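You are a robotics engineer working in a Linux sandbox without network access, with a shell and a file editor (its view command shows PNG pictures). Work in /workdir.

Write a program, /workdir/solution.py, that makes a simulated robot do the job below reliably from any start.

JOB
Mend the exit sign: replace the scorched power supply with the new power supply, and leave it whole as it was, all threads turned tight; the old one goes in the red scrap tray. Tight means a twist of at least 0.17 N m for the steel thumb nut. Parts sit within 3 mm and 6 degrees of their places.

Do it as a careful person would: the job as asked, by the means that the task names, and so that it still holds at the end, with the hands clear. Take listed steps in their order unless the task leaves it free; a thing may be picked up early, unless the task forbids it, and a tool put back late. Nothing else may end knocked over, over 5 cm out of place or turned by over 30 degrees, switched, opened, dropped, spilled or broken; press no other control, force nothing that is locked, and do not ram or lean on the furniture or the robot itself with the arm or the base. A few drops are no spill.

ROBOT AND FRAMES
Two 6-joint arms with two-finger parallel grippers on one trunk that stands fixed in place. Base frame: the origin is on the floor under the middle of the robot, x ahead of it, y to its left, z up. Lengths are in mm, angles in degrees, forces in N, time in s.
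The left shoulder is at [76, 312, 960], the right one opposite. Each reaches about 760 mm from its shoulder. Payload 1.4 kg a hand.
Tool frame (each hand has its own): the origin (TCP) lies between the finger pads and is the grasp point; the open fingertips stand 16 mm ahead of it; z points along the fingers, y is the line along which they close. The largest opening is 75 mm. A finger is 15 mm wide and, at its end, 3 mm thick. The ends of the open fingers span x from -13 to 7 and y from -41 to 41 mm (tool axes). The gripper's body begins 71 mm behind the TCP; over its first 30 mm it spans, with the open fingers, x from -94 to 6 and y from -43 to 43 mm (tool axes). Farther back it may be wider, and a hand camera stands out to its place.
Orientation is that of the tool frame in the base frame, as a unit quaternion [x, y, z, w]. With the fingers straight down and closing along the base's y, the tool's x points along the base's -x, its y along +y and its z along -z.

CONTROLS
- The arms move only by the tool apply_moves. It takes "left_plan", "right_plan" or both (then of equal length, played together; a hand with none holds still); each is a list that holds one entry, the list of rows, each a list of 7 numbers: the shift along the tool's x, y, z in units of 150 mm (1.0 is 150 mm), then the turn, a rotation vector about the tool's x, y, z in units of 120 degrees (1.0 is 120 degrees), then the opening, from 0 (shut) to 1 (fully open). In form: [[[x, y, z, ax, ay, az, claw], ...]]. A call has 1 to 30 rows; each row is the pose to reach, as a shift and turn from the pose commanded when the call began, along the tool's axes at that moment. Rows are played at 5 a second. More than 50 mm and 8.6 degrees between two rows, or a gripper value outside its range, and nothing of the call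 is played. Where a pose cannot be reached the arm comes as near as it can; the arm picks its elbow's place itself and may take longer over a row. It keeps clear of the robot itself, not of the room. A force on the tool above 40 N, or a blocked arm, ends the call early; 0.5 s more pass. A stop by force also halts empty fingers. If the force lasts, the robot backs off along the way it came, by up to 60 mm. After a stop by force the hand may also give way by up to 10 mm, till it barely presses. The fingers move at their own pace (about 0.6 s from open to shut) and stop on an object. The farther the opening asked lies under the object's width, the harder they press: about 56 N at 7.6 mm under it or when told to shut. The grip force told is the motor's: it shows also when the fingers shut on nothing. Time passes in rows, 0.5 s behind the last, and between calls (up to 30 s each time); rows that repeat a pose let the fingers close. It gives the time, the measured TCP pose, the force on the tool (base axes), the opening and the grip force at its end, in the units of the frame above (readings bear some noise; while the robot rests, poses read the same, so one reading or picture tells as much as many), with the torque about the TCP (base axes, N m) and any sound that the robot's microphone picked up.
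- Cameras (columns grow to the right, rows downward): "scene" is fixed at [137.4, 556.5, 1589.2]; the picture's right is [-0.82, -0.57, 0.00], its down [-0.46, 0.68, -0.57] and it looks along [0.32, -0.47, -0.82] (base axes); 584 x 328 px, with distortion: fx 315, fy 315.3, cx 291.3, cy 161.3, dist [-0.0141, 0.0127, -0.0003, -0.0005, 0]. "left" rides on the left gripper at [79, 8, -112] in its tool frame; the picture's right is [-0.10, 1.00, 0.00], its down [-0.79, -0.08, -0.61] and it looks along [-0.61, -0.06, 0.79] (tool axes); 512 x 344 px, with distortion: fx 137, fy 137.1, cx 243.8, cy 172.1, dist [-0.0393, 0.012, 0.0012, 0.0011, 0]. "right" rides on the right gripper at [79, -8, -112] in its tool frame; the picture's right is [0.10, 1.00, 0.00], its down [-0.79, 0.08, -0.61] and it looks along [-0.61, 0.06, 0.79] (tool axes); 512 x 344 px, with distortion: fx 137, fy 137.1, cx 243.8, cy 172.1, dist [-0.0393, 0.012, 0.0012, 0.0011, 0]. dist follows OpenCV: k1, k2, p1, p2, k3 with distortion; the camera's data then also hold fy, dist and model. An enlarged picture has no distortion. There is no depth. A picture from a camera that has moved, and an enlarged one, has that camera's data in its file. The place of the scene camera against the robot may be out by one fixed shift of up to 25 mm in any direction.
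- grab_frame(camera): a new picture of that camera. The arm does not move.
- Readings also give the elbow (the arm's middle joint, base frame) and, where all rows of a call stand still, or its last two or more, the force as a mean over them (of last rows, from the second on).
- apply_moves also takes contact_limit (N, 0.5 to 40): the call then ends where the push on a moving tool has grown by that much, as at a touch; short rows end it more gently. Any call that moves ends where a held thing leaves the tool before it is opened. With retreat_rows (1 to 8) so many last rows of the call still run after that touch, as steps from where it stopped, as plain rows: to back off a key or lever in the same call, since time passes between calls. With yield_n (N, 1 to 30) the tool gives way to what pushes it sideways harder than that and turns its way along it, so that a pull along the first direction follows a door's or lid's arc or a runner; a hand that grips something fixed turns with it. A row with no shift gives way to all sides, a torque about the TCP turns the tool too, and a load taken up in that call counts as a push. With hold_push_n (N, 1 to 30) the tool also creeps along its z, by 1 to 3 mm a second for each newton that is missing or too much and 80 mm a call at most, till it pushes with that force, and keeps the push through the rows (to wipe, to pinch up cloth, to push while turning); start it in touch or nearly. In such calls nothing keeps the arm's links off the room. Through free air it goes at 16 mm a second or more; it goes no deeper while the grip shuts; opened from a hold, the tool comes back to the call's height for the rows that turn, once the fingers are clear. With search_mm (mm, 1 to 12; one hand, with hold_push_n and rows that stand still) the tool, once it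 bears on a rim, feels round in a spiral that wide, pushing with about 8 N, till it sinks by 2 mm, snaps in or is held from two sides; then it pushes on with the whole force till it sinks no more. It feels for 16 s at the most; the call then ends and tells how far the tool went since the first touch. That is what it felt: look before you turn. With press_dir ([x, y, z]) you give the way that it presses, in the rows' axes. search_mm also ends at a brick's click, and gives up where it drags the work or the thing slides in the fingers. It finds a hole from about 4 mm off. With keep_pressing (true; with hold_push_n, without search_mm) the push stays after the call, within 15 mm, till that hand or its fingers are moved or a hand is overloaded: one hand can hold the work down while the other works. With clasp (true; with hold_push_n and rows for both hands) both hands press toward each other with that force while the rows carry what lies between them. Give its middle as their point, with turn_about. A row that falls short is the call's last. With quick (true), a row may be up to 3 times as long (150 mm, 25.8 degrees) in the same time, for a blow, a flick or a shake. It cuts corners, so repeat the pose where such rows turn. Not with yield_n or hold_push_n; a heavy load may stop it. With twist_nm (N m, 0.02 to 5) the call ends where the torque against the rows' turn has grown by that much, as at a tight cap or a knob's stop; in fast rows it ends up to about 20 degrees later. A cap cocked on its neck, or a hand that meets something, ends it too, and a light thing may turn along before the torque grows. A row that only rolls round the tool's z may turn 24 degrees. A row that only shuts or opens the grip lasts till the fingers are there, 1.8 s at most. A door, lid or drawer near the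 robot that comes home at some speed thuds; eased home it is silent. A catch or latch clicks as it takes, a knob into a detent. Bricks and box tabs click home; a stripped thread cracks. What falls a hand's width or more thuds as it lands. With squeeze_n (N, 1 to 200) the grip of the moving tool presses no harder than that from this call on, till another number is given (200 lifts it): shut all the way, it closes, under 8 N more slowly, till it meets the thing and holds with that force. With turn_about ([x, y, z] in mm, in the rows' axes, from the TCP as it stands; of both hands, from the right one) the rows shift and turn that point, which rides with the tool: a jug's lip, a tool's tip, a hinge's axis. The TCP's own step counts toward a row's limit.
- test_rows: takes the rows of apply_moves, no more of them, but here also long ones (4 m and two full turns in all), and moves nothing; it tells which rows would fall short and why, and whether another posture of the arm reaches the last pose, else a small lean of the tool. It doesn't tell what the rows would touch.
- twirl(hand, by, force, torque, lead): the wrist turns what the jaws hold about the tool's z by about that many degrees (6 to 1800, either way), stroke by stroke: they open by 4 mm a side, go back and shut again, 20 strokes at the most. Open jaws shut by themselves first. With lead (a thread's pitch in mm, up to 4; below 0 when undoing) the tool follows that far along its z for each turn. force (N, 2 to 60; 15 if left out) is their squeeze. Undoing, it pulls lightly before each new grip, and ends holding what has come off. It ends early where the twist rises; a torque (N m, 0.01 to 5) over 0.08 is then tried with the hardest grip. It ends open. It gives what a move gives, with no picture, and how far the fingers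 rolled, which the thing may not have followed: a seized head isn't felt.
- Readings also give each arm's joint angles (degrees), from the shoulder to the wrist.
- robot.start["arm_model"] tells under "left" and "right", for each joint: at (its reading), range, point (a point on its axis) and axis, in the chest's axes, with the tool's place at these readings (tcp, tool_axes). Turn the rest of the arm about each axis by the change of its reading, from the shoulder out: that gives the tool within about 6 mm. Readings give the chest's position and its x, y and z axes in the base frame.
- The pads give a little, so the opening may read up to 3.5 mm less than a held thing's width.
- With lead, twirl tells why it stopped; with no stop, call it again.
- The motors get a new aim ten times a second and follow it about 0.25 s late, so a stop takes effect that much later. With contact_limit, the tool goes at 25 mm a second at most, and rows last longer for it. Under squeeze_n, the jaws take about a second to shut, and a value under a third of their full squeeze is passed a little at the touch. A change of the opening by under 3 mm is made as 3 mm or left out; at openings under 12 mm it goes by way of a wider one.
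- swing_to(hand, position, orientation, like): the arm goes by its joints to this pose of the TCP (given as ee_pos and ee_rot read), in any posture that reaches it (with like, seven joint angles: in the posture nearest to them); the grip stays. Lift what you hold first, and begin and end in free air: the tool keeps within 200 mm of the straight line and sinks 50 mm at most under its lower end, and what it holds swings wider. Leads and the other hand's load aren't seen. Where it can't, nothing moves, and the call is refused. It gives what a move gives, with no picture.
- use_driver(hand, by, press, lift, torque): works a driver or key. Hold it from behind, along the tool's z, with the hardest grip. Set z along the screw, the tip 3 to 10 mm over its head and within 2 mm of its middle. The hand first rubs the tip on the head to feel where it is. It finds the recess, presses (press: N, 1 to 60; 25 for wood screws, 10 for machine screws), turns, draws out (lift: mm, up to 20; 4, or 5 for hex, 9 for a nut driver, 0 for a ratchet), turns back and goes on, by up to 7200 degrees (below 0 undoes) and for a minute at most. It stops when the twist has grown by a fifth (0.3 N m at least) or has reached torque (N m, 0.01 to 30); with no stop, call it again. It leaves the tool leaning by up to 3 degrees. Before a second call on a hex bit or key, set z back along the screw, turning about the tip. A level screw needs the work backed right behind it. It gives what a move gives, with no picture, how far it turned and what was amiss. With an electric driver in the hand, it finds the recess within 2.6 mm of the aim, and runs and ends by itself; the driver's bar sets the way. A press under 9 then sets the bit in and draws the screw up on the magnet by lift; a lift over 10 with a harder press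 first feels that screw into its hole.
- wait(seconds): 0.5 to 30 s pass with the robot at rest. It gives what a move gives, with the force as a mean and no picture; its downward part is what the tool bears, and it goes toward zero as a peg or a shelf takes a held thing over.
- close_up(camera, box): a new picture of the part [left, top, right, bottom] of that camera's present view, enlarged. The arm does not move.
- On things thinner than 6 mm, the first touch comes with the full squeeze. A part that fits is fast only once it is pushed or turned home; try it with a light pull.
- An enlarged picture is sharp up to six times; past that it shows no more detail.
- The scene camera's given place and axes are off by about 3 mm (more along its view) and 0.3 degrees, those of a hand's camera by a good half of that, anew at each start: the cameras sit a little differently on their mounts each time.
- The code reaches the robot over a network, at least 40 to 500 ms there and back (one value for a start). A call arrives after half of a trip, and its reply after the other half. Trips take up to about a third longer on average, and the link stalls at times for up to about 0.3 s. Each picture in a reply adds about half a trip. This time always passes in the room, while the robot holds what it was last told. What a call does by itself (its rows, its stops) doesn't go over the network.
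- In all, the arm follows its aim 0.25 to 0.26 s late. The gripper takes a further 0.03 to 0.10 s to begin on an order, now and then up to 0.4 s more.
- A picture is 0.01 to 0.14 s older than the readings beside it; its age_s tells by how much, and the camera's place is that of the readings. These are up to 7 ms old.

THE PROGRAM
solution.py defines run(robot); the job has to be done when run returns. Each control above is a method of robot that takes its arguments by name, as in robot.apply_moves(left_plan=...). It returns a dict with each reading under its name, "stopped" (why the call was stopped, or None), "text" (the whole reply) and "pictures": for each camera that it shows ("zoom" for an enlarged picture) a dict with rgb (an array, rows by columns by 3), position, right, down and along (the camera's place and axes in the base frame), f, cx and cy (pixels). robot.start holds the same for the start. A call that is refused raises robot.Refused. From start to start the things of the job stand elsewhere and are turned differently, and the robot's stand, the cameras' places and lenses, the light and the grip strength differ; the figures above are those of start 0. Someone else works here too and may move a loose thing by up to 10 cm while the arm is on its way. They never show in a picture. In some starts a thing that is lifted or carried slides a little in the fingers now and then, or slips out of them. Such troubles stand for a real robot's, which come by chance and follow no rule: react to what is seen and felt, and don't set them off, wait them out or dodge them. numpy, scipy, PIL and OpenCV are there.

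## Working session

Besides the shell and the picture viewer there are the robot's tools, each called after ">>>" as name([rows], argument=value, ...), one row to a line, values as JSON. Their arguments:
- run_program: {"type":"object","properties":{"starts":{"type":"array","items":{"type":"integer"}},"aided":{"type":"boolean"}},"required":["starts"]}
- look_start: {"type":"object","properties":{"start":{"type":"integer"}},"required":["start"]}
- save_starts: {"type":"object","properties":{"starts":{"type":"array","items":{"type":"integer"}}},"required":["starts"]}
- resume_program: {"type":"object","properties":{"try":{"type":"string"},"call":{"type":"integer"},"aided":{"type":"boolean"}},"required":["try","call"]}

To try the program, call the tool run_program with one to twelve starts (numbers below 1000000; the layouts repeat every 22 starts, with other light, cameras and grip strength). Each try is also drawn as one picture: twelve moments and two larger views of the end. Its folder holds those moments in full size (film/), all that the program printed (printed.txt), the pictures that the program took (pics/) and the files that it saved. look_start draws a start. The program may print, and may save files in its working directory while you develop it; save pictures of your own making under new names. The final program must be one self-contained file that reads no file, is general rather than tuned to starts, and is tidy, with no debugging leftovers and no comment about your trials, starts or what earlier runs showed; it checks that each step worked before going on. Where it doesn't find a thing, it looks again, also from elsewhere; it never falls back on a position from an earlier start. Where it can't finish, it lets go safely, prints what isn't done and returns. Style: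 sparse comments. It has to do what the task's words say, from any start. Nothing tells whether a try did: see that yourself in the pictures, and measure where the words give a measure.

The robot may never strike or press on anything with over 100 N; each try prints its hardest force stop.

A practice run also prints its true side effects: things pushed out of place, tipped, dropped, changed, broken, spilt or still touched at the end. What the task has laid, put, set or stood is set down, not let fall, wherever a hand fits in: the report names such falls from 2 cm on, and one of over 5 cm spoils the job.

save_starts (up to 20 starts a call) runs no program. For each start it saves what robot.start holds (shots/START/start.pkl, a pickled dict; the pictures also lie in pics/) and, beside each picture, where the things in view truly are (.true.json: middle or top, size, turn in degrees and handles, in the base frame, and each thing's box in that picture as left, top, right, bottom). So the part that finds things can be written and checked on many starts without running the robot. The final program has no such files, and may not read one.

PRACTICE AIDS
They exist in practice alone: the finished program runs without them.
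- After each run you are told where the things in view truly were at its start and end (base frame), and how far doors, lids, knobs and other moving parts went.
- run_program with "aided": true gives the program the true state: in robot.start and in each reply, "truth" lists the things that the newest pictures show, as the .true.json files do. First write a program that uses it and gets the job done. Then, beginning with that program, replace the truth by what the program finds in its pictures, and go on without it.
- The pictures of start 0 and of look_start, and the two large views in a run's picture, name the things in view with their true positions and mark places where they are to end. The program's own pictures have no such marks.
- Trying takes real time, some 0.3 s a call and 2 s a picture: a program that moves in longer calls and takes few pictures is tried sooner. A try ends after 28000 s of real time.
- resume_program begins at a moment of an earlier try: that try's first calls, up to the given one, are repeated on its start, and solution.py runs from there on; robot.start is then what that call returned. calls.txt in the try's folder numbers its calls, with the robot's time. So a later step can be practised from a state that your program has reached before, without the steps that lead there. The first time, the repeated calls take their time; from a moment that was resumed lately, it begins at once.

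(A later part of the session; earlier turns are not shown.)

```bash
cd /workdir && python3 sm.py 047; cat src/a_geom.py src/d_arm.py
```

```text
047_start111 taps 1 1 1 1 1 1 3 | seat 0.8 0.1 0.3 0.8 0.7 6.3 5.8 | fin 0.2 1.0 0.7 0.4 0.7 | tight 0.45 0.37 | push 10 18 26 32 10 | label 0.23 -1.94 -2.2 -2.17 -1.64 -0.25 -0.21 -0.22 -0.21 -0.21 -0.26 -0.3 -0.29 -0.23 -0.31 -1.76 -2.01 -1.99 | badlooks 0 | low
    [156]pop; [197]the new supply does not sit in its place; [218]snap
047_start112 taps 4 2 1 1 4 2 | seat 0.5 0.6 0.4 0.4 6.0 5.9 | fin 0.6 0.7 0.7 0.4 0.5 | tight 0.37 0.35 | push 10 18 | label -0.21 -1.82 -2.04 -1.8 -0.18 -0.2 -0.2 -1.73 -1.97 -1.84 | badlooks 0 | low 206:nut0.56
    [149]pop; [180]snap
"""Mends the exit sign: takes it apart, swaps the power supply and builds it up again."""
import collections
import contextlib
import copy
import functools
import itertools

import cv2
import numpy as np
from scipy.spatial.transform import Rotation


# ---------------------------------------------------------------- geometry (mm, degrees)

def rot(v):
    return cv2.Rodrigues(np.radians(np.asarray(v, float)))[0]


def rotvec(T):
    return Rotation.from_matrix(T[:3, :3]).as_rotvec(degrees=True)


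def pose(p=(0, 0, 0), R=None):
    T = np.eye(4)
    T[:3, 3] = p
    if R is not None:
        T[:3, :3] = R
    return T


def shift(x=0.0, y=0.0, z=0.0):
    return pose((x, y, z))


def turn(x=0.0, y=0.0, z=0.0):
    return pose(R=rot((x, y, z)))


def inv(T):
    return np.linalg.inv(T)


def apply(T, points):
    return np.asarray(points, float) @ T[:3, :3].T + T[:3, 3]


def as_pose(v):
    return pose(v[:3], rot(v[3:]))


def as_vector(T):
    return np.r_[T[:3, 3], rotvec(T)]


def wrap(angle, period=360.0):
    return (angle + period / 2) % period - period / 2


def yaw_of(T):
    return bearing(T[:, 0])


def tilt_of(T):
    return np.degrees(np.arccos(np.clip(T[2, 2], -1, 1)))


def level(T):
    return pose(T[:3, 3]) @ turn(z=yaw_of(T))


def gap(A, B):
    """The shift and turn from A to B, in the axes that both are given in."""
    return np.r_[B[:3, 3] - A[:3, 3], rotvec(B[:3, :3] @ A[:3, :3].T)]


def bearing(v):
    return np.degrees(np.arctan2(v[1], v[0]))


def norm(v):
    return np.linalg.norm(v, axis=-1)


def unit(v):
    return v / np.maximum(norm(v), 1e-9)[..., None]


# ---------------------------------------------------------------- the arms

JOINTS = [0, 1, 3, 4, 5, 6]
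# How far each joint trails its command: against its motion, and always. Its stiffness in N m per degree.
DRAG = np.array([0.2, 0.82, 0.5, 0.36, 0.3, 0.38])
DROOP = np.array([0.0, -0.15, 0.0, 0.0, 0.0, 0.0])
STIFFNESS = np.radians([70, 70, 70, 10, 10, 10])
# Spread of an arm's unknowns: joint offsets, pose of its base, sag of three joints, place of the tool.
ERROR_SPREAD = np.r_[2, 2, 3, 3.5, 3, 3, 50, 50, 30, 0.2, 0.2, 6, 0.6, 0.6, 0.6, 0.7, 0.7, 0.7]
GEAR_PLAY = np.array([0.14, 0.06, 0.08, 0.14, 0.14, 0.16])
TRUNK = Body([box(-300, 150, -420, 420, 850, 895, OTHER), box(-300, 120, -360, 360, 850, 1020, OTHER)])
# In the tool frame: where the last two axes meet, and the middles of the hand's bulky parts.
WRIST, WRIST_LINK = np.array([-44.5, 0, -166.5, 1]), 74.0
WRIST_MOTOR = Body([disc(0, 0, 32, 38, 98, FINGER, count=8)], turn(y=-90)).cloud(14)
BULGES = np.array([(79, 0, -112, 1), (-70, -25, -85, 1), (-70, 25, -85, 1), (-44, 0, -170, 1)])


class Trouble(Exception):
    """A step did not work out."""


class Arm:
    """One arm. Poses are the tool's true ones in the sign's frame, unless they are called nominal."""

    def __init__(self, robot, name):
        self.robot, self.name, self.reply = robot, name, robot.start
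        self.side = -1 if name == "left" else 1
        model = robot.start["arm_model"][name]
        chest = pose(robot.start["chest position"], np.transpose(robot.start["chest axes"]))
        self.zero = np.array(model["at"])[JOINTS]
        self.limits = np.array(model["range"])[JOINTS] + (2.0, -2.0)
        self.points = apply(chest, np.array(model["point"])[JOINTS])
        self.axes = unit(np.array(model["axis"])[JOINTS] @ chest[:3, :3].T)
        self.home = as_pose(as_vector(chest @ pose(model["tcp"], np.transpose(model["tool_axes"]))))
        upper, fore = unit(np.diff(self.points[1:4], axis=0))
        self.limits[2, 0] = self.zero[2] - np.degrees(np.arccos(upper @ fore)) + 14
        self.lens = Picture(robot.start["pictures"][name])
        self.mount = inv(self.read()) @ self.lens.T
        self.opening, self.in_step, self.heard = 75.0, False, ""
        self.walls = np.full(2, np.inf)
        self.take(robot.start)
        self.command, self.q_command = self.read(), self.q
        self.set_base(np.eye(4))

    def set_base(self, base):
        self.base, self.correction, self.sightings = base, np.eye(4), []
        self.errors, self.doubt = np.zeros(len(ERROR_SPREAD)), np.diag(ERROR_SPREAD ** 2)

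    def read(self):
        axes = Rotation.from_quat(self.reply[self.name + "_ee_rot"]).as_matrix()
        return pose(self.reply[self.name + "_ee_pos"], axes)

    @property
    def width(self):
        return self.reply[self.name + "_width"]

    @property
    def twist(self):
        return self.reply[self.name + "_wrist_torque"][2]

    @property
    def tool(self):
        return self.forward(self.q)[0] @ self.correction

    @property
    def stand(self):
        """The robot's base frame in the sign's frame."""
        return as_pose(self.errors[6:12]) @ self.base

    def overreach(self, T):
        """How far a pose lies on the other arm's side."""
        return self.side * apply(inv(self.stand), T[..., :3, 3])[..., 1]

    def gripper(self):
        return Body(gripper_solids(round(self.width, 1)), self.tool)

    def nominal(self, q):
        """The tool's pose in the base frame as the robot reckons it, and its Jacobian."""
        R, t, axes, points = np.eye(3), np.zeros(3), [], []
        for axis, point, angle in zip(self.axes, self.points, q - self.zero):
            axes.append(R @ axis)
            points.append(R @ point + t)
            R = R @ rot(axis * angle)
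            t = points[-1] - R @ point
        T = pose(t, R) @ self.home
        return T, np.vstack([np.radians(np.cross(axes, T[:3, 3] - points)).T, np.transpose(axes)])

    def forward(self, q, errors=None):
        e = self.errors if errors is None else errors
        q = q + e[:6]
        q[1:4] += e[12:15] * self.nominal(q)[1][2, 1:4] / 8
        T, J = self.nominal(q)
        base = as_pose(e[6:12]) @ self.base
        return base @ T @ pose(e[15:18]), (base[:3, :3] @ J.reshape(2, 3, 6)).reshape(6, 6)

    def link_angles(self, T):
        """The angles of the links, elbow up, for nominal poses."""
        wrist = (T @ WRIST)[..., :3] - self.points[0]
        out = unit(wrist * (1, 1, 0))
        side, up = np.cross((0, 0, 1), out), np.array([0, 0, 1])
        along = [(T[..., :3, 2] * axis).sum(-1) for axis in (out, side, -up)]
        pitch = np.arctan2(along[0], along[2])
        across = np.cos(pitch)[..., None] * out + np.sin(pitch)[..., None] * up
        shoulder = self.points[1] - self.points[0]
        r = norm(wrist[..., :2]) - WRIST_LINK * np.sin(pitch) - norm(shoulder[:2])
        h = wrist[..., 2] + WRIST_LINK * np.cos(pitch) - shoulder[2]
        upper, fore = norm(np.diff(self.points[1:4], axis=0))
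        bend = np.arccos(np.clip((r * r + h * h - upper ** 2 - fore ** 2) / (2 * upper * fore), -1, 1))
        lean = np.arctan2(r, h) - np.arctan2(fore * np.sin(bend), upper + fore * np.cos(bend))
        roll = np.arctan2((T[..., :3, 1] * across).sum(-1), -(T[..., :3, 0] * across).sum(-1))
        heading, sway = np.arctan2(out[..., 1], out[..., 0]), np.arcsin(np.clip(along[1], -1, 1))
        return np.degrees(np.stack([heading * self.side, lean, bend, -pitch - lean - bend,
                                    -sway * self.side, roll * self.side], -1))

    def hull(self, T, points):
        """Where the tool's points lie at a pose, and those of the wrist's motor, which does not roll with it."""
        roll = self.link_angles(inv(self.stand) @ T)[5] * self.side
        return apply(T, np.vstack([points, apply(pose(WRIST[:3]) @ turn(z=-roll), WRIST_MOTOR)]))

    def posture(self, T):
        """Joint angles for poses, to about a degree."""
        return self.zero + self.link_angles(inv(self.stand) @ T) - self.link_angles(self.home) - self.errors[:6]

    def solve(self, T):
        q = self.posture(T)
        for _ in range(8):
            at, J = self.forward(q)
            miss = gap(at, T)
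            if np.abs(miss).max() < 0.02:
                return q
            q = np.clip(q + np.linalg.solve(J.T @ J + 1e-4 * np.eye(6), J.T @ miss), *self.limits.T)
        raise Trouble(f"a pose is out of the {self.name} arm's reach")

    def strain(self, T):
        """Grows as poses near the joints' limits, the trunk or the walls; infinite where they can't be held."""
        q = self.posture(T)
        bulges = np.swapaxes(T @ BULGES.T, -1, -2)[..., :3]
        to_trunk, to_walls = TRUNK.distance(apply(inv(self.stand), bulges)), (self.walls - bulges[..., :2]).min(-1)
        free = np.minimum(to_trunk - 42, to_walls - 55).min(-1, keepdims=True)
        room = np.concatenate([np.minimum(q - self.limits[:, 0], self.limits[:, 1] - q), free / 3], -1)
        barred = (room.min(-1) < 2.5) | (bulges[..., 2].min(-1) < 36)
        return np.where(barred, np.inf, (np.maximum(14 - room, 0) ** 2).sum(-1) / 10)

    def spread(self):
        """How far the tool may be from where it is thought to be."""
        at, J = self.forward(self.q)
        slope = np.column_stack([gap(at, self.forward(self.q, self.errors + 0.01 * d)[0]) / 0.01
                                 for d in np.eye(len(self.errors))])
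        return 1.3 * np.sqrt(np.diag(slope @ self.doubt @ slope.T) + ((J * GEAR_PLAY) ** 2).sum(1))

    def learn(self, seen, covariance):
        """Refits the arm's errors to all the poses at which the tool has been seen."""
        J = self.forward(self.q)[1] * GEAR_PLAY
        whiten = inv(np.linalg.cholesky(J @ J.T + 6 * covariance + np.diag([0.05] * 3 + [0.003] * 3)))
        self.sightings = [s for s in self.sightings if np.abs(s[0] - self.q).max() > 5][-20:] + [(self.q, seen, whiten)]

        def residuals(e):
            misses = [W @ gap(self.forward(q, e)[0], T) for q, T, W in self.sightings]
            return np.concatenate(misses + [e / ERROR_SPREAD])

        for _ in range(3 if len(self.sightings) < 4 else 1):
            r = residuals(self.errors)
            slope = np.column_stack([(residuals(self.errors + 0.01 * d) - r) / 0.01 for d in np.eye(len(self.errors))])
            self.doubt = inv(slope.T @ slope)
            self.errors = self.errors - self.doubt @ slope.T @ r

    def call(self, control, **arguments):
        try:
            return getattr(self.robot, control)(**arguments)
        except self.robot.Refused as refusal:
            raise Trouble(str(refusal))

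    def take(self, reply):
        self.reply = reply
        self.heard += str(reply.get("heard") or "")
        angles = np.array(reply[self.name + "_joint angles"])[JOINTS]
        at, J = self.nominal(angles)
        weight = np.r_[3.0, 3.0, 3.0, 8.0, 8.0, 8.0]
        self.q = angles + np.linalg.lstsq(np.vstack([J * weight[:, None], 12 * np.eye(6)]),
                                          np.r_[gap(at, self.read()) * weight, np.zeros(6)], rcond=None)[0]

    def swing(self, q):
        """Goes by the joints, which also makes the robot's commanded pose known."""
        T = self.nominal(q)[0]
        self.take(self.call("swing_to", hand=self.name, position=T[:3, 3].tolist(), like=np.insert(q, 2, 0).tolist(),
                            orientation=Rotation.from_matrix(T[:3, :3]).as_quat().tolist()))
        self.settle(q)
        self.in_step = True

    def settle(self, q):
        """Notes what the robot is commanded to after a call that should have ended at q."""
        stop = self.reply["stopped"] or next((key for key in self.reply if "out of reach" in key), None)
        self.q_command = self.q if stop else q
        self.command = self.nominal(self.q_command)[0]
        if stop:
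            self.in_step = False
            raise Trouble(stop)

    def play(self, commands, opening=None, **options):
        """Sets the fingers, then sends joint commands as rows."""
        before = self.q_command
        poses = []
        if opening not in (None, self.opening):
            self.opening, poses = opening, [before]
        for q in commands:
            step = gap(self.nominal(before)[0], self.nominal(q)[0])
            count = int(np.ceil(max(norm(step[:3]) / 45, norm(step[3:]) / 8.2, 0.01)))
            poses += [before + (q - before) * k / count for k in range(1, count + 1)]
            before = q
        while poses:
            steps = [as_vector(inv(self.command) @ self.nominal(q)[0]) for q in poses[:30]]
            rows = [[*(step[:3] / 150).tolist(), *(step[3:] / 120).tolist(), float(self.opening / 75)]
                    for step in itertools.takewhile(lambda step: norm(step[3:]) < 170, steps)]
            self.take(self.call("apply_moves", **{self.name + "_plan": [rows]}, **options))
            self.settle(poses[len(rows) - 1])
            poses = poses[len(rows):]

    def follow(self, path, **options):
        """Goes through joint angles, one row each, leading each joint by its drag and easing off at the end."""
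        path = [self.q, *path]
        path[-1:] = [path[-1] + s * (path[-2] - path[-1]) for s in (0.4, 0.1, 0)]
        lead, commands = np.clip(self.q_command - self.q - DROOP, -DRAG, DRAG), []
        for before, q in zip(path, path[1:]):
            lead = np.clip(lead + 6 * (q - before), -DRAG, DRAG)
            commands.append(q + lead + DROOP)
        self.play(commands, **options)

    def trace(self, q, poses, pace):
        """Joint angles, row by row, on straight lines from q through the poses."""
        path = []
        for A, B in zip([self.forward(q)[0], *poses], poses):
            step = gap(A, B)
            count = int(max(norm(step[:3]) / pace, norm(step[3:]) / 7.5)) + 1
            path += [self.solve(pose(A[:3, 3] + s * step[:3], rot(s * step[3:]) @ A[:3, :3]))
                     for s in np.arange(1, count + 1) / count]
        return path

    def move(self, *poses, pace=8.0, **options):
        self.follow(self.trace(self.q, [T @ inv(self.correction) for T in poses], pace), **options)

    def rise(self, height, pace=8.0):
        self.move(shift(z=height) @ self.tool, pace=pace)

    def slopes(self, point):
        """The Jacobian of a point that rides with the tool."""
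        J = self.forward(self.q)[1]
        return np.vstack([J[:3] + np.radians(np.cross(J[3:].T, point - self.tool[:3, 3])).T, J[3:]])

    def tap(self, point, miss, high, low):
        """Hops by the shoulder up to one height and down to another, while the wrist makes up for a miss."""
        J, shoulder = self.slopes(point), np.eye(6)[1]
        aim = self.q_command + np.r_[0, 0, 0, np.linalg.solve(J[[0, 1, 5], 3:], miss[[0, 1, 5]])]
        aim[1] = self.q[1] + DROOP[1]
        up = [aim + shoulder * ((high - point[2]) / J[2, 1] - DRAG[1])] * 3
        self.play(up + [aim + shoulder * ((z - point[2]) / J[2, 1] + DRAG[1]) for z in np.linspace(high, low, 5)])

    def press(self, point, force):
        """Presses down (N) at a point that something holds still."""
        give = -force * np.degrees(self.slopes(point)[2]) / 1000 / STIFFNESS
        self.play(np.linspace(self.q_command, self.q + DROOP + give + DRAG * np.clip(3 * give, -1, 1), 5)[1:])

    def grip(self, opening, **options):
        self.play([], opening, **options)

    def picture(self, points=None):
        """An undistorted picture from the hand's camera that frames those of the points that are in view."""
        size = self.lens.size
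        self.lens.T = self.tool @ self.mount
        uv, zoom = np.array([(0, 0), size]), 1.0
        if points is not None and self.lens.shows(points, 0).any():
            points = points[self.lens.shows(points, 0)]
            uv, zoom = self.lens.project(points), np.clip(self.lens.pixel_size(points).mean() / 0.35, 2, 6)
        half = size / 2 * np.clip((np.ptp(uv, axis=0) / size).max() + 0.06, 1 / zoom, 0.95)
        centre = np.clip((uv.min(0) + uv.max(0)) / 2, half, size - half)
        frame = [int(round(v)) for v in (*(centre - half), *(centre + half))]
        picture = Picture(self.call("close_up", camera=self.name, box=frame)["pictures"]["zoom"])
        picture.T = self.lens.T
        return picture
```

```bash
cd /workdir && cat src/g_job.py
```

```text
# ---------------------------------------------------------------- the job

RETRIES = 7
VANTAGES = ((60, -150, 200), (290, -110, 200), (170, -50, 260))
SQUEEZE, HOOD_SQUEEZE = 40, 30
# The twist reading (N m) that leaves a nut well over 0.17 N m, the wrist's friction allowed for.
TIGHT = 0.34


class Job(Planner):
    def lookout(self, arm, target, place=(320, 250, 1020)):
        """Joint angles from which a hand, out of the other's way, looks at a point."""
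        place = np.array(place) * (1, -arm.side, 1)
        way = apply(inv(arm.stand), target) - place
        nearer = max(norm(way[:2]) - 450, 0)
        pitch = np.clip(bearing((80 - way[2], 110 + norm(way[:2]) - nearer)) - 18, 15, 38)
        place, yaw = place + nearer * unit(way * (1, 1, 0)), np.clip(bearing(way), -60, 60) - 90
        tools = np.array([arm.stand @ hand(place - (0, 0, 8 * k), yaw, pitch + 3 * k) for k in range(8)])
        return arm.solve(tools[(arm.strain(tools) + 2 * np.arange(8)).argmin()])

    def withdraw(self, arm, *others_goal):
        """Takes a hand to its lookout, which is the farther out the farther the other hand comes over."""
        other = self.other(arm)
        over = max(other.overreach(T) for T in (other.tool, *others_goal))
        q = self.lookout(arm, (170 * arm.side, -20, 0))
        q[0] -= 0 if over < 70 else 24 if over < 160 else 48
        for _ in range(8):
            if arm.hull(arm.forward(q)[0], gripper_points(75))[:, 0].max() > arm.walls[0] - 22:
                q[0] += 8
        if np.abs(q - arm.q).max() > 4:
            self.travel(arm, arm.forward(q)[0])

    def withdraw_all(self, arms):
        for arm in sorted(arms, key=lambda arm: -arm.overreach(arm.tool)):
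            self.withdraw(arm)
        for arm in arms:
            self.look(arm)

    def approach(self, arm, goal):
        self.withdraw(self.other(arm), goal)
        self.travel(arm, goal)

    def travel(self, arm, goal):
        if not arm.in_step:
            with contextlib.suppress(Trouble):
                arm.swing(arm.q)
        arm.correction = np.eye(4)
        arm.follow(self.route(arm, goal))
        dbg("arrived", gap(arm.tool, goal))  #DEV
        if norm(gap(arm.tool, goal) * (1, 1, 1, 3, 3, 3)) > 24:
            arm.in_step = False
            raise Trouble(f"the {arm.name} hand has not got to its place")

    def get_bearings(self):
        for arm in self.arms:
            arm.set_base(np.eye(4))
            arm.swing(self.lookout(arm, (550, 0, 750)))
        for arm in self.arms:
            self.calibrate(arm)
            for y in (-300, 300, 0, None):
                if self.find_sign(arm):
                    break
                if y is None:
                    raise Trouble(f"the {arm.name} hand's camera does not show the sign")
                arm.swing(self.lookout(arm, (600, y, 750), (350, 220, 1000)))
        self.survey()
        self.make_room()

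    def survey(self):
        """Looks over the whole bench from both sides, and for whatever is missing."""
        free = [arm for arm in self.arms if not self.held(arm)]
        self.withdraw_all(free)
        views = [(arm, arm.picture(FLOOR_POINTS)) for arm in free]
        for part in self.parts:
            if not (part.found or self.find(part, views)):
                self.search(part, free)
        self.chart([picture for _, picture in views])
        dump_chart(self, "survey")  #DEV

    def search(self, part, arms):
        """Looks for a part from other places than the lookouts."""
        for (x, y, z), arm in itertools.product(VANTAGES, arms):
            tools = np.array([hand((arm.side * x, y, z), yaw * arm.side, pitch)
                              for yaw in (15, 40, -10) for pitch in (25, 40)])
            with contextlib.suppress(Trouble):
                self.approach(arm, tools[arm.strain(tools).argmin()])
                self.look(arm)
                if self.find(part, [(arm, arm.picture(FLOOR_POINTS))]):
                    return
        raise Trouble(f"the {part.name} is not to be seen")

    def recover(self):
        """Takes stock after a step has failed: frees the hands that carry nothing and looks round."""
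        for arm in self.arms:
            arm.take(arm.call("wait", seconds=0.5))
            arm.in_step = False
            for part in self.held(arm):
                if not part.fits(arm.width):
                    part.give_to(None)
                    part.found = False
            if not self.held(arm) and arm.opening == 0:
                arm.grip(min(arm.width + 12, 75))
        self.survey()

    def attempt(self, step, *arguments):
        self.failed_holds = []
        for tries_left in range(RETRIES, -1, -1):
            try:
                if tries_left < RETRIES and self.bare.any():
                    self.recover()
                return step(*arguments)
            except (Trouble, ValueError):
                dbg("TROUBLE", why())  #DEV
                if not tries_left:
                    raise

    def make_room(self):
        self.reserved = []
        for part, goals in ((self.new, self.home_of), (self.hood, self.spots), (self.old, self.spots_in_tray)):
            self.reserve(part, self.plan(part, goals(part), but=[*self.nuts, *self.clamps, self.hood, self.old]))

    def home_of(self, part):
        yaws = range(0, 360, 15) if part.solids is NUT else [0]
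        return np.array([part.home @ turn(z=yaw) for yaw in yaws]), np.zeros(len(yaws))

    def spot(self, arm, part, within):
        """Looks at a part at rest from a hand that is near it."""
        picture = self.look(arm, apply(part.T, part.points * 1.2))
        lean = 0.3 + tilt_of(part.T) // 4
        spread = (within, within, lean + (0.2 if picture.sure else 1.7), lean, lean, 0.1 if part.round else 5)
        if part.over_home(part.T) and picture.sure:
            spread = (1, 1, 3, 1, 1, 3)
            if part.solids is NUT:
                part.T, spread = shift(z=part.lift) @ part.home, (0.5, 0.6, 5, 0.3, 0.3, 0.1)
            elif part.lift < 4 and norm(gap(part.home, part.T)[3:]) < 8:
                part.T, spread = part.home, (0.6, 0.6, 2, 1, 1, 3)
        ranges = (spread, within), (3 * np.array(spread), within + 8)
        if not (self.measure(part, [picture], *ranges)
                or self.measure(part, [arm.picture(apply(part.T, part.points * 1.3))], *ranges)):
            part.found = False
            raise Trouble(f"the {part.name} is not where it was")
        if self.read_label(part, picture):
            raise Trouble(f"the {part.name} lies the other way round")

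    def reach(self, arm, part, grasp):
        """Brings the open fingers round a part."""
        arm.opening = part.opening
        top = max(part.rim - part.T[2, 3], 0) if part.over_home(part.T) else 0
        hover = shift(z=max(top, part.height) - part.grip_height + 26)
        self.approach(arm, hover @ part.T @ grasp)
        self.spot(arm, part, 12)
        arm.move(hover @ part.T @ grasp, part.T @ grasp)
        lead = np.zeros(3)
        for tries in range(8):
            self.spot(arm, part, 4)
            miss = gap(arm.tool, part.T @ grasp)[:3]
            dbg("reach", part.name, miss)  #DEV
            if norm(miss[:2]) < 3 and abs(miss[2]) < 2.5:
                return
            lead += np.clip(miss, -3, 3) * 0.4 * (tries > 0)
            arm.move(pose(lead) @ part.T @ grasp)
        raise Trouble(f"the fingers do not get round the {part.name}")

    def check_hold(self, arm, part):
        if not part.fits(arm.width):
            raise Trouble(f"the {part.name} is not between the fingers")

    def take(self, arm, part, grasp):
        """Notes the part as held, squared up between the pads, and lifts it clear."""
        part.give_to(arm)
        part.place = as_pose(as_vector(part.place @ grasp) * (1, 1, 1, 0, 1, 0)) @ inv(grasp)
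        part.place[1, 3] -= apply(part.place, (0, 0, part.grip_height))[1]
        free = max(part.rim * part.over_home(part.T), part.T[2, 3])
        # The soft arm pulls the harder the higher it aims.
        for beyond in (14, 28, 44, 62, 75):
            arm.rise(free + beyond - part.T[2, 3], pace=5)
            self.check_hold(arm, part)
            if part.T[2, 3] > free + 6:
                return
        part.give_to(None)
        raise Trouble(f"the {part.name} does not come loose")

    def pick(self, arm, part, grasp):
        self.reach(arm, part, grasp)
        arm.grip(0, squeeze_n=HOOD_SQUEEZE if part is self.hood else SQUEEZE)
        self.check_hold(arm, part)
        self.take(arm, part, grasp)

    def inspect(self, part):
        """Finds where a held part sits between the fingers, where it may have slid or swung; False if not seen."""
        self.check_hold(part.arm, part)
        picture = self.look(part.arm, apply(part.T, part.points * 1.2))
        pads = part.arm.tool @ shift(z=10)
        slid = [((3, 1, 4, 1, 5, 1), 6, pads @ turn(y=swing) @ inv(pads) @ shift(z=-drop))
                for swing in (0, 10, -10) for drop in (0, 5, 10, 15) if drop < part.height - part.grip_height + 5]
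        return self.measure(part, [picture], ((2, 0.5, 3, 0.7, 2.5, 0.7), 5), ((6, 1.5, 9, 3, 12, 3), 15), *slid[1:])

    def let_go(self, arm, part):
        part.give_to(None)
        top = max(part.T[2, 3] + part.height, part.rim * part.over_home(part.T))
        arm.move(shift(z=top + 32 - arm.tool[2, 3]) @ arm.tool, opening=part.opening)

    def set_down(self, part, place):
        arm = part.arm
        # The place stays barred if setting down there fails.
        self.reserved.append((None, Body(part.solids, place)))
        self.approach(arm, shift(z=38) @ place @ inv(part.place))
        seen = self.inspect(part)
        if place[2, 3] > 1:
            before = self.tray.T
            self.spot(arm, self.tray, 12)
            place = level(self.tray.T) @ inv(level(before)) @ place
        arm.move(*[shift(z=z) @ place @ inv(part.place) for z in (30, 8, 4, 2, 0, -2, -4)])
        show(arm, f"down {gap(place, part.T)}")  #DEV
        self.check_hold(arm, part)
        if part.T[2, 3] > place[2, 3] + (6 if seen else 22):
            arm.rise(20)
            raise Trouble(f"the place for the {part.name} is not free")
        self.reserved.pop()
        T = level(part.T)
        self.let_go(arm, part)
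        part.T = shift(z=place[2, 3] - T[2, 3]) @ T
        self.spot(arm, part, 6)

    def turn_over(self, part, place):
        """Lets a tipped part settle from a pose on its edge, and looks how it lies then."""
        arm = part.arm
        self.approach(arm, shift(z=30) @ place @ inv(part.place))
        self.look(arm)
        arm.move(*[shift(z=z) @ place @ inv(part.place) for z in (20, 0, -4)], pace=5)
        part.give_to(None)
        part.found = False
        arm.move(arm.tool @ shift(z=-35), shift(z=40) @ arm.tool @ shift(z=-45), opening=part.opening)
        self.survey()

    def hand_over(self, part):
        """Rights a long part by passing it from one hand to the other, and sets it down."""
        giver, grasp, _ = self.plan(part, self.spots(part))[0]
        self.failed_holds.append((giver, grasp))
        self.pick(giver, part, grasp)
        self.inspect(part)
        taker, (place, grasp) = self.other(giver), self.meeting(part)
        self.approach(giver, place @ inv(part.place))
        self.travel(taker, part.T @ grasp @ BACK_OFF)
        taker.move(part.T @ grasp, opening=75)
        taker.grip(0, squeeze_n=HOOD_SQUEEZE)
        show(taker, f"handed {gap(taker.tool, part.T @ grasp)}")  #DEV
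        if abs(taker.width - np.ptp(part.shape[0].corners[:, 1])) < 4:
            part.T = part.T @ lying(part.shape, part.lie)
            part.lay(UPRIGHT)
            part.give_to(taker)
        free = self.other(part.arm)
        free.move(free.tool @ BACK_OFF, opening=75)
        self.carry(part, self.spots)

    def feel_in(self, part, place):
        """Taps a part on its seat till it sinks, searching ever wider along the camera's line of sight."""
        arm = part.arm
        for tap in range(20):
            point, miss = part.T[:3, 3], gap(part.T, place)
            arc = arm.slopes(point)[:3, 1]
            if tap and part.solids is NUT:
                # The nut rests on the stud, and that height tells best how far it is from the camera.
                arc = apply(part.T, (0, 0, part.height)) - (arm.tool @ arm.mount)[:3, 3]
            miss[:2] += (point[2] - part.rim) * arc[:2] / arc[2]
            miss[:2] += part.play * tap / 6 * np.sin(0.9 * tap) * unit(arm.tool[:2, 0])
            arm.tap(point, 0.7 * miss, max(part.rim, point[2] * (tap > 0)) + 2 + 2 * part.play, part.rim - 10)
            self.inspect(part)
            sunk = part.rim - part.T[2, 3]
            if sunk > min(0.5 * (part.rim - place[2, 3]), 4.5) + 1.5 * (part is self.hood):
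                dbg("sunk", sunk, gap(part.T, place))  #DEV
                return
            dbg("tap", sunk, gap(part.T, place), tru(part))  #DEV
        raise Trouble(f"the {part.name} does not go into its seat")

    def seat(self, part, place):
        arm = part.arm
        arm.heard = ""
        self.approach(arm, shift(z=part.rim + 12 - place[2, 3]) @ place @ inv(part.place))
        if not self.inspect(part):
            raise Trouble(f"the {part.name} is not to be seen in the hand")
        arm.move(shift(z=part.rim + 5 - place[2, 3]) @ place @ inv(part.place))
        self.feel_in(part, place)
        for _ in range(5):
            arm.move(shift(z=(THREAD if part.solids is NUT else 0) - 3) @ place @ inv(part.place), pace=4)
            show(arm, f"down {gap(place, part.T)}")  #DEV
            if part.solids is not CLAMP or part.lift < 4:
                break
            # It binds on the stud: ease it and line it up again.
            arm.move(shift(z=part.lift + 6) @ place @ inv(part.place), pace=3)
            self.inspect(part)
        if part is self.new:
            for push in (10, 18, 26, 32):
                arm.press(part.T[:3, 3], push)
                show(arm, f"push {push} {gap(place, part.T)}")  #DEV
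                if "snap" in arm.heard:
                    break
            arm.press(part.T[:3, 3], 0)
        self.let_go(arm, part)
        part.loose = part is self.new and "snap" not in arm.heard
        self.spot(arm, part, 4)
        dbg("seated", gap(part.home, part.T), tru(part))  #DEV

    def carry(self, part, goals):
        for arm, grasp, place in self.plan(part, goals(part)):
            self.failed_holds.append((arm, grasp))
            if not part.arm:
                self.pick(arm, part, grasp)
            if part.over_home(place):
                self.seat(part, place)
            elif tilt_of(place) > 30:
                self.turn_over(part, place)
            else:
                self.set_down(part, place)
            self.failed_holds.pop()
        self.reserved = [entry for entry in self.reserved if entry[0] is not part]

    def strokes(self, nut, way):
        """Turns a nut up (way 1) or down (way -1), in short pieces where it may get tight. Gives the arm after each."""
        arm, pitch, yaws = self.stroke(nut)
        yaws = yaws[::way]

        def tools(yaws, press=0):
            return [hand(apply(nut.T, (0, 0, nut.grip_height - press)), yaw, pitch) for yaw in yaws]

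        outer = np.abs(yaws - 90 * np.sign(nut.home[0, 3])).argmin()
        self.reach(arm, nut, inv(nut.T) @ tools(yaws)[outer])
        arm.move(*tools(yaws[outer::-1]))
        for _ in range(int(4000 / np.ptp(yaws))):
            rest = yaws[1:]
            while len(rest):
                count = len(rest) if way > 0 or nut.lift > 1.6 else 4 if arm.twist < 0.14 else 1
                piece, rest = rest[:count], rest[count:]
                arm.move(*tools(piece, 1.5 * (way < 0)), opening=0, squeeze_n=SQUEEZE)
                self.check_hold(arm, nut)
                nut.T = shift(z=np.clip(nut.lift + way * len(piece) * STROKE_STEP / 360, 0, THREAD)) @ nut.home
                dbg("stroke", arm.width, arm.twist, nut.lift, gap(tools(piece)[-1], arm.tool), tru(nut))  #DEV
                yield arm
            arm.move(*tools(yaws[::-1]), opening=nut.width + 12)
        raise Trouble(f"the {nut.name} turns without end")

    def unscrew(self, nut):
        for arm in self.strokes(nut, 1):
            if nut.lift > THREAD - 0.5:
                before = arm.tool
                arm.rise(9)
                if arm.tool[2, 3] - before[2, 3] > 5.5:
                    grasp = inv(nut.T) @ before
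                    nut.T = arm.tool @ inv(grasp)
                    return self.take(arm, nut, grasp)
                arm.move(before)

    def screw_down(self, nut):
        arm = next(arm for arm in self.strokes(nut, -1) if arm.twist >= TIGHT)
        dbg("tight", arm.twist, arm.q_command - arm.q)  #DEV
        arm.press(nut.T[:3, 3], 0)
        self.let_go(arm, nut)
        if nut.lift > 1:
            self.spot(arm, nut, 6)
        dbg("screwed", gap(nut.home, nut.T), tru(nut))  #DEV
        if nut.lift > 2:
            raise Trouble(f"the {nut.name} is stuck above its seat")

    def take_off(self, part):
        if part.solids is NUT and part.is_home():
            self.unscrew(part)
        if part.arm or Body(BOARD[:1]).distance(apply(part.T, part.points) * (1, 1, 0) + (0, 0, 5)).min() < 3:
            self.carry(part, self.spots)

    def scrap(self, part):
        def in_tray():
            return not part.arm and (np.abs(apply(inv(self.tray.T) @ part.T, part.points)) < (75, 58, 32)).all()

        if not in_tray():
            self.carry(part, self.spots_in_tray)
        if not in_tray():
            raise Trouble(f"the {part.name} does not lie in the tray")

    def put_in(self, part):
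        if part.arm:
            self.carry(part, self.spots)
        for _ in range(2):
            if part.tipped and part is self.hood:
                self.hand_over(part)
            elif part.tipped:
                self.carry(part, self.spots_to_right)
        if not part.is_home() and not part.tipped:
            self.carry(part, self.home_of)
        if not part.is_home():
            raise Trouble(f"the {part.name} does not sit in its place")

    def finish(self):
        self.withdraw_all(self.arms)
        for part in (self.hood, *self.clamps, *self.nuts):
            part.T = part.home
            pictures = [arm.picture(apply(part.T, part.points * 1.3)) for arm in self.arms]
            if not (self.measure(part, pictures, ((1, 1, 1, 1, 1, 3), 4)) and part.is_home()):
                raise Trouble(f"the {part.name} does not sit in its place")
            dbg("final", part.name, gap(part.home, part.T))  #DEV

    def steps(self):
        return [("find the sign, the new supply and the tray", self.get_bearings),
                *[(f"take off the {part.name}", self.take_off, part)
                  for part in (*self.nuts, *self.clamps[::-1], self.hood)],
                ("put the scorched supply in the tray", self.scrap, self.old),
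                *[(f"put in the {part.name}", self.put_in, part) for part in (self.new, self.hood, *self.clamps)],
                *[(f"{verb} the {nut.name}", step, nut) for nut in self.nuts[::-1]
                  for verb, step in (("put on", self.put_in), ("tighten", self.screw_down))],
                ("clear the hands and check the sign", self.finish)]

    def give_up(self):
        """Sets down what the hands hold, opens them and takes them out of the way."""
        for arm in self.arms:
            for part in self.held(arm):
                with contextlib.suppress(Trouble):
                    self.carry(part, self.spots)
                with contextlib.suppress(Trouble):
                    if part.arm:
                        arm.rise(-headroom(apply(part.T, part.points), self.heights()), pace=4)
                part.give_to(None)
            with contextlib.suppress(Trouble):
                arm.grip(min(arm.width + 15, 75))
                self.withdraw(arm)


def run(robot):
    job = Job(robot)
    steps = job.steps()
    for done, (_, *step) in enumerate(steps):
        try:
            job.attempt(*step)
        except Exception as trouble:
            job.give_up()
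            print(f"Stopped: {trouble}. Not done: " + "; ".join(name for name, *_ in steps[done:]) + ".")
            return
    print("The exit sign is mended.")
```

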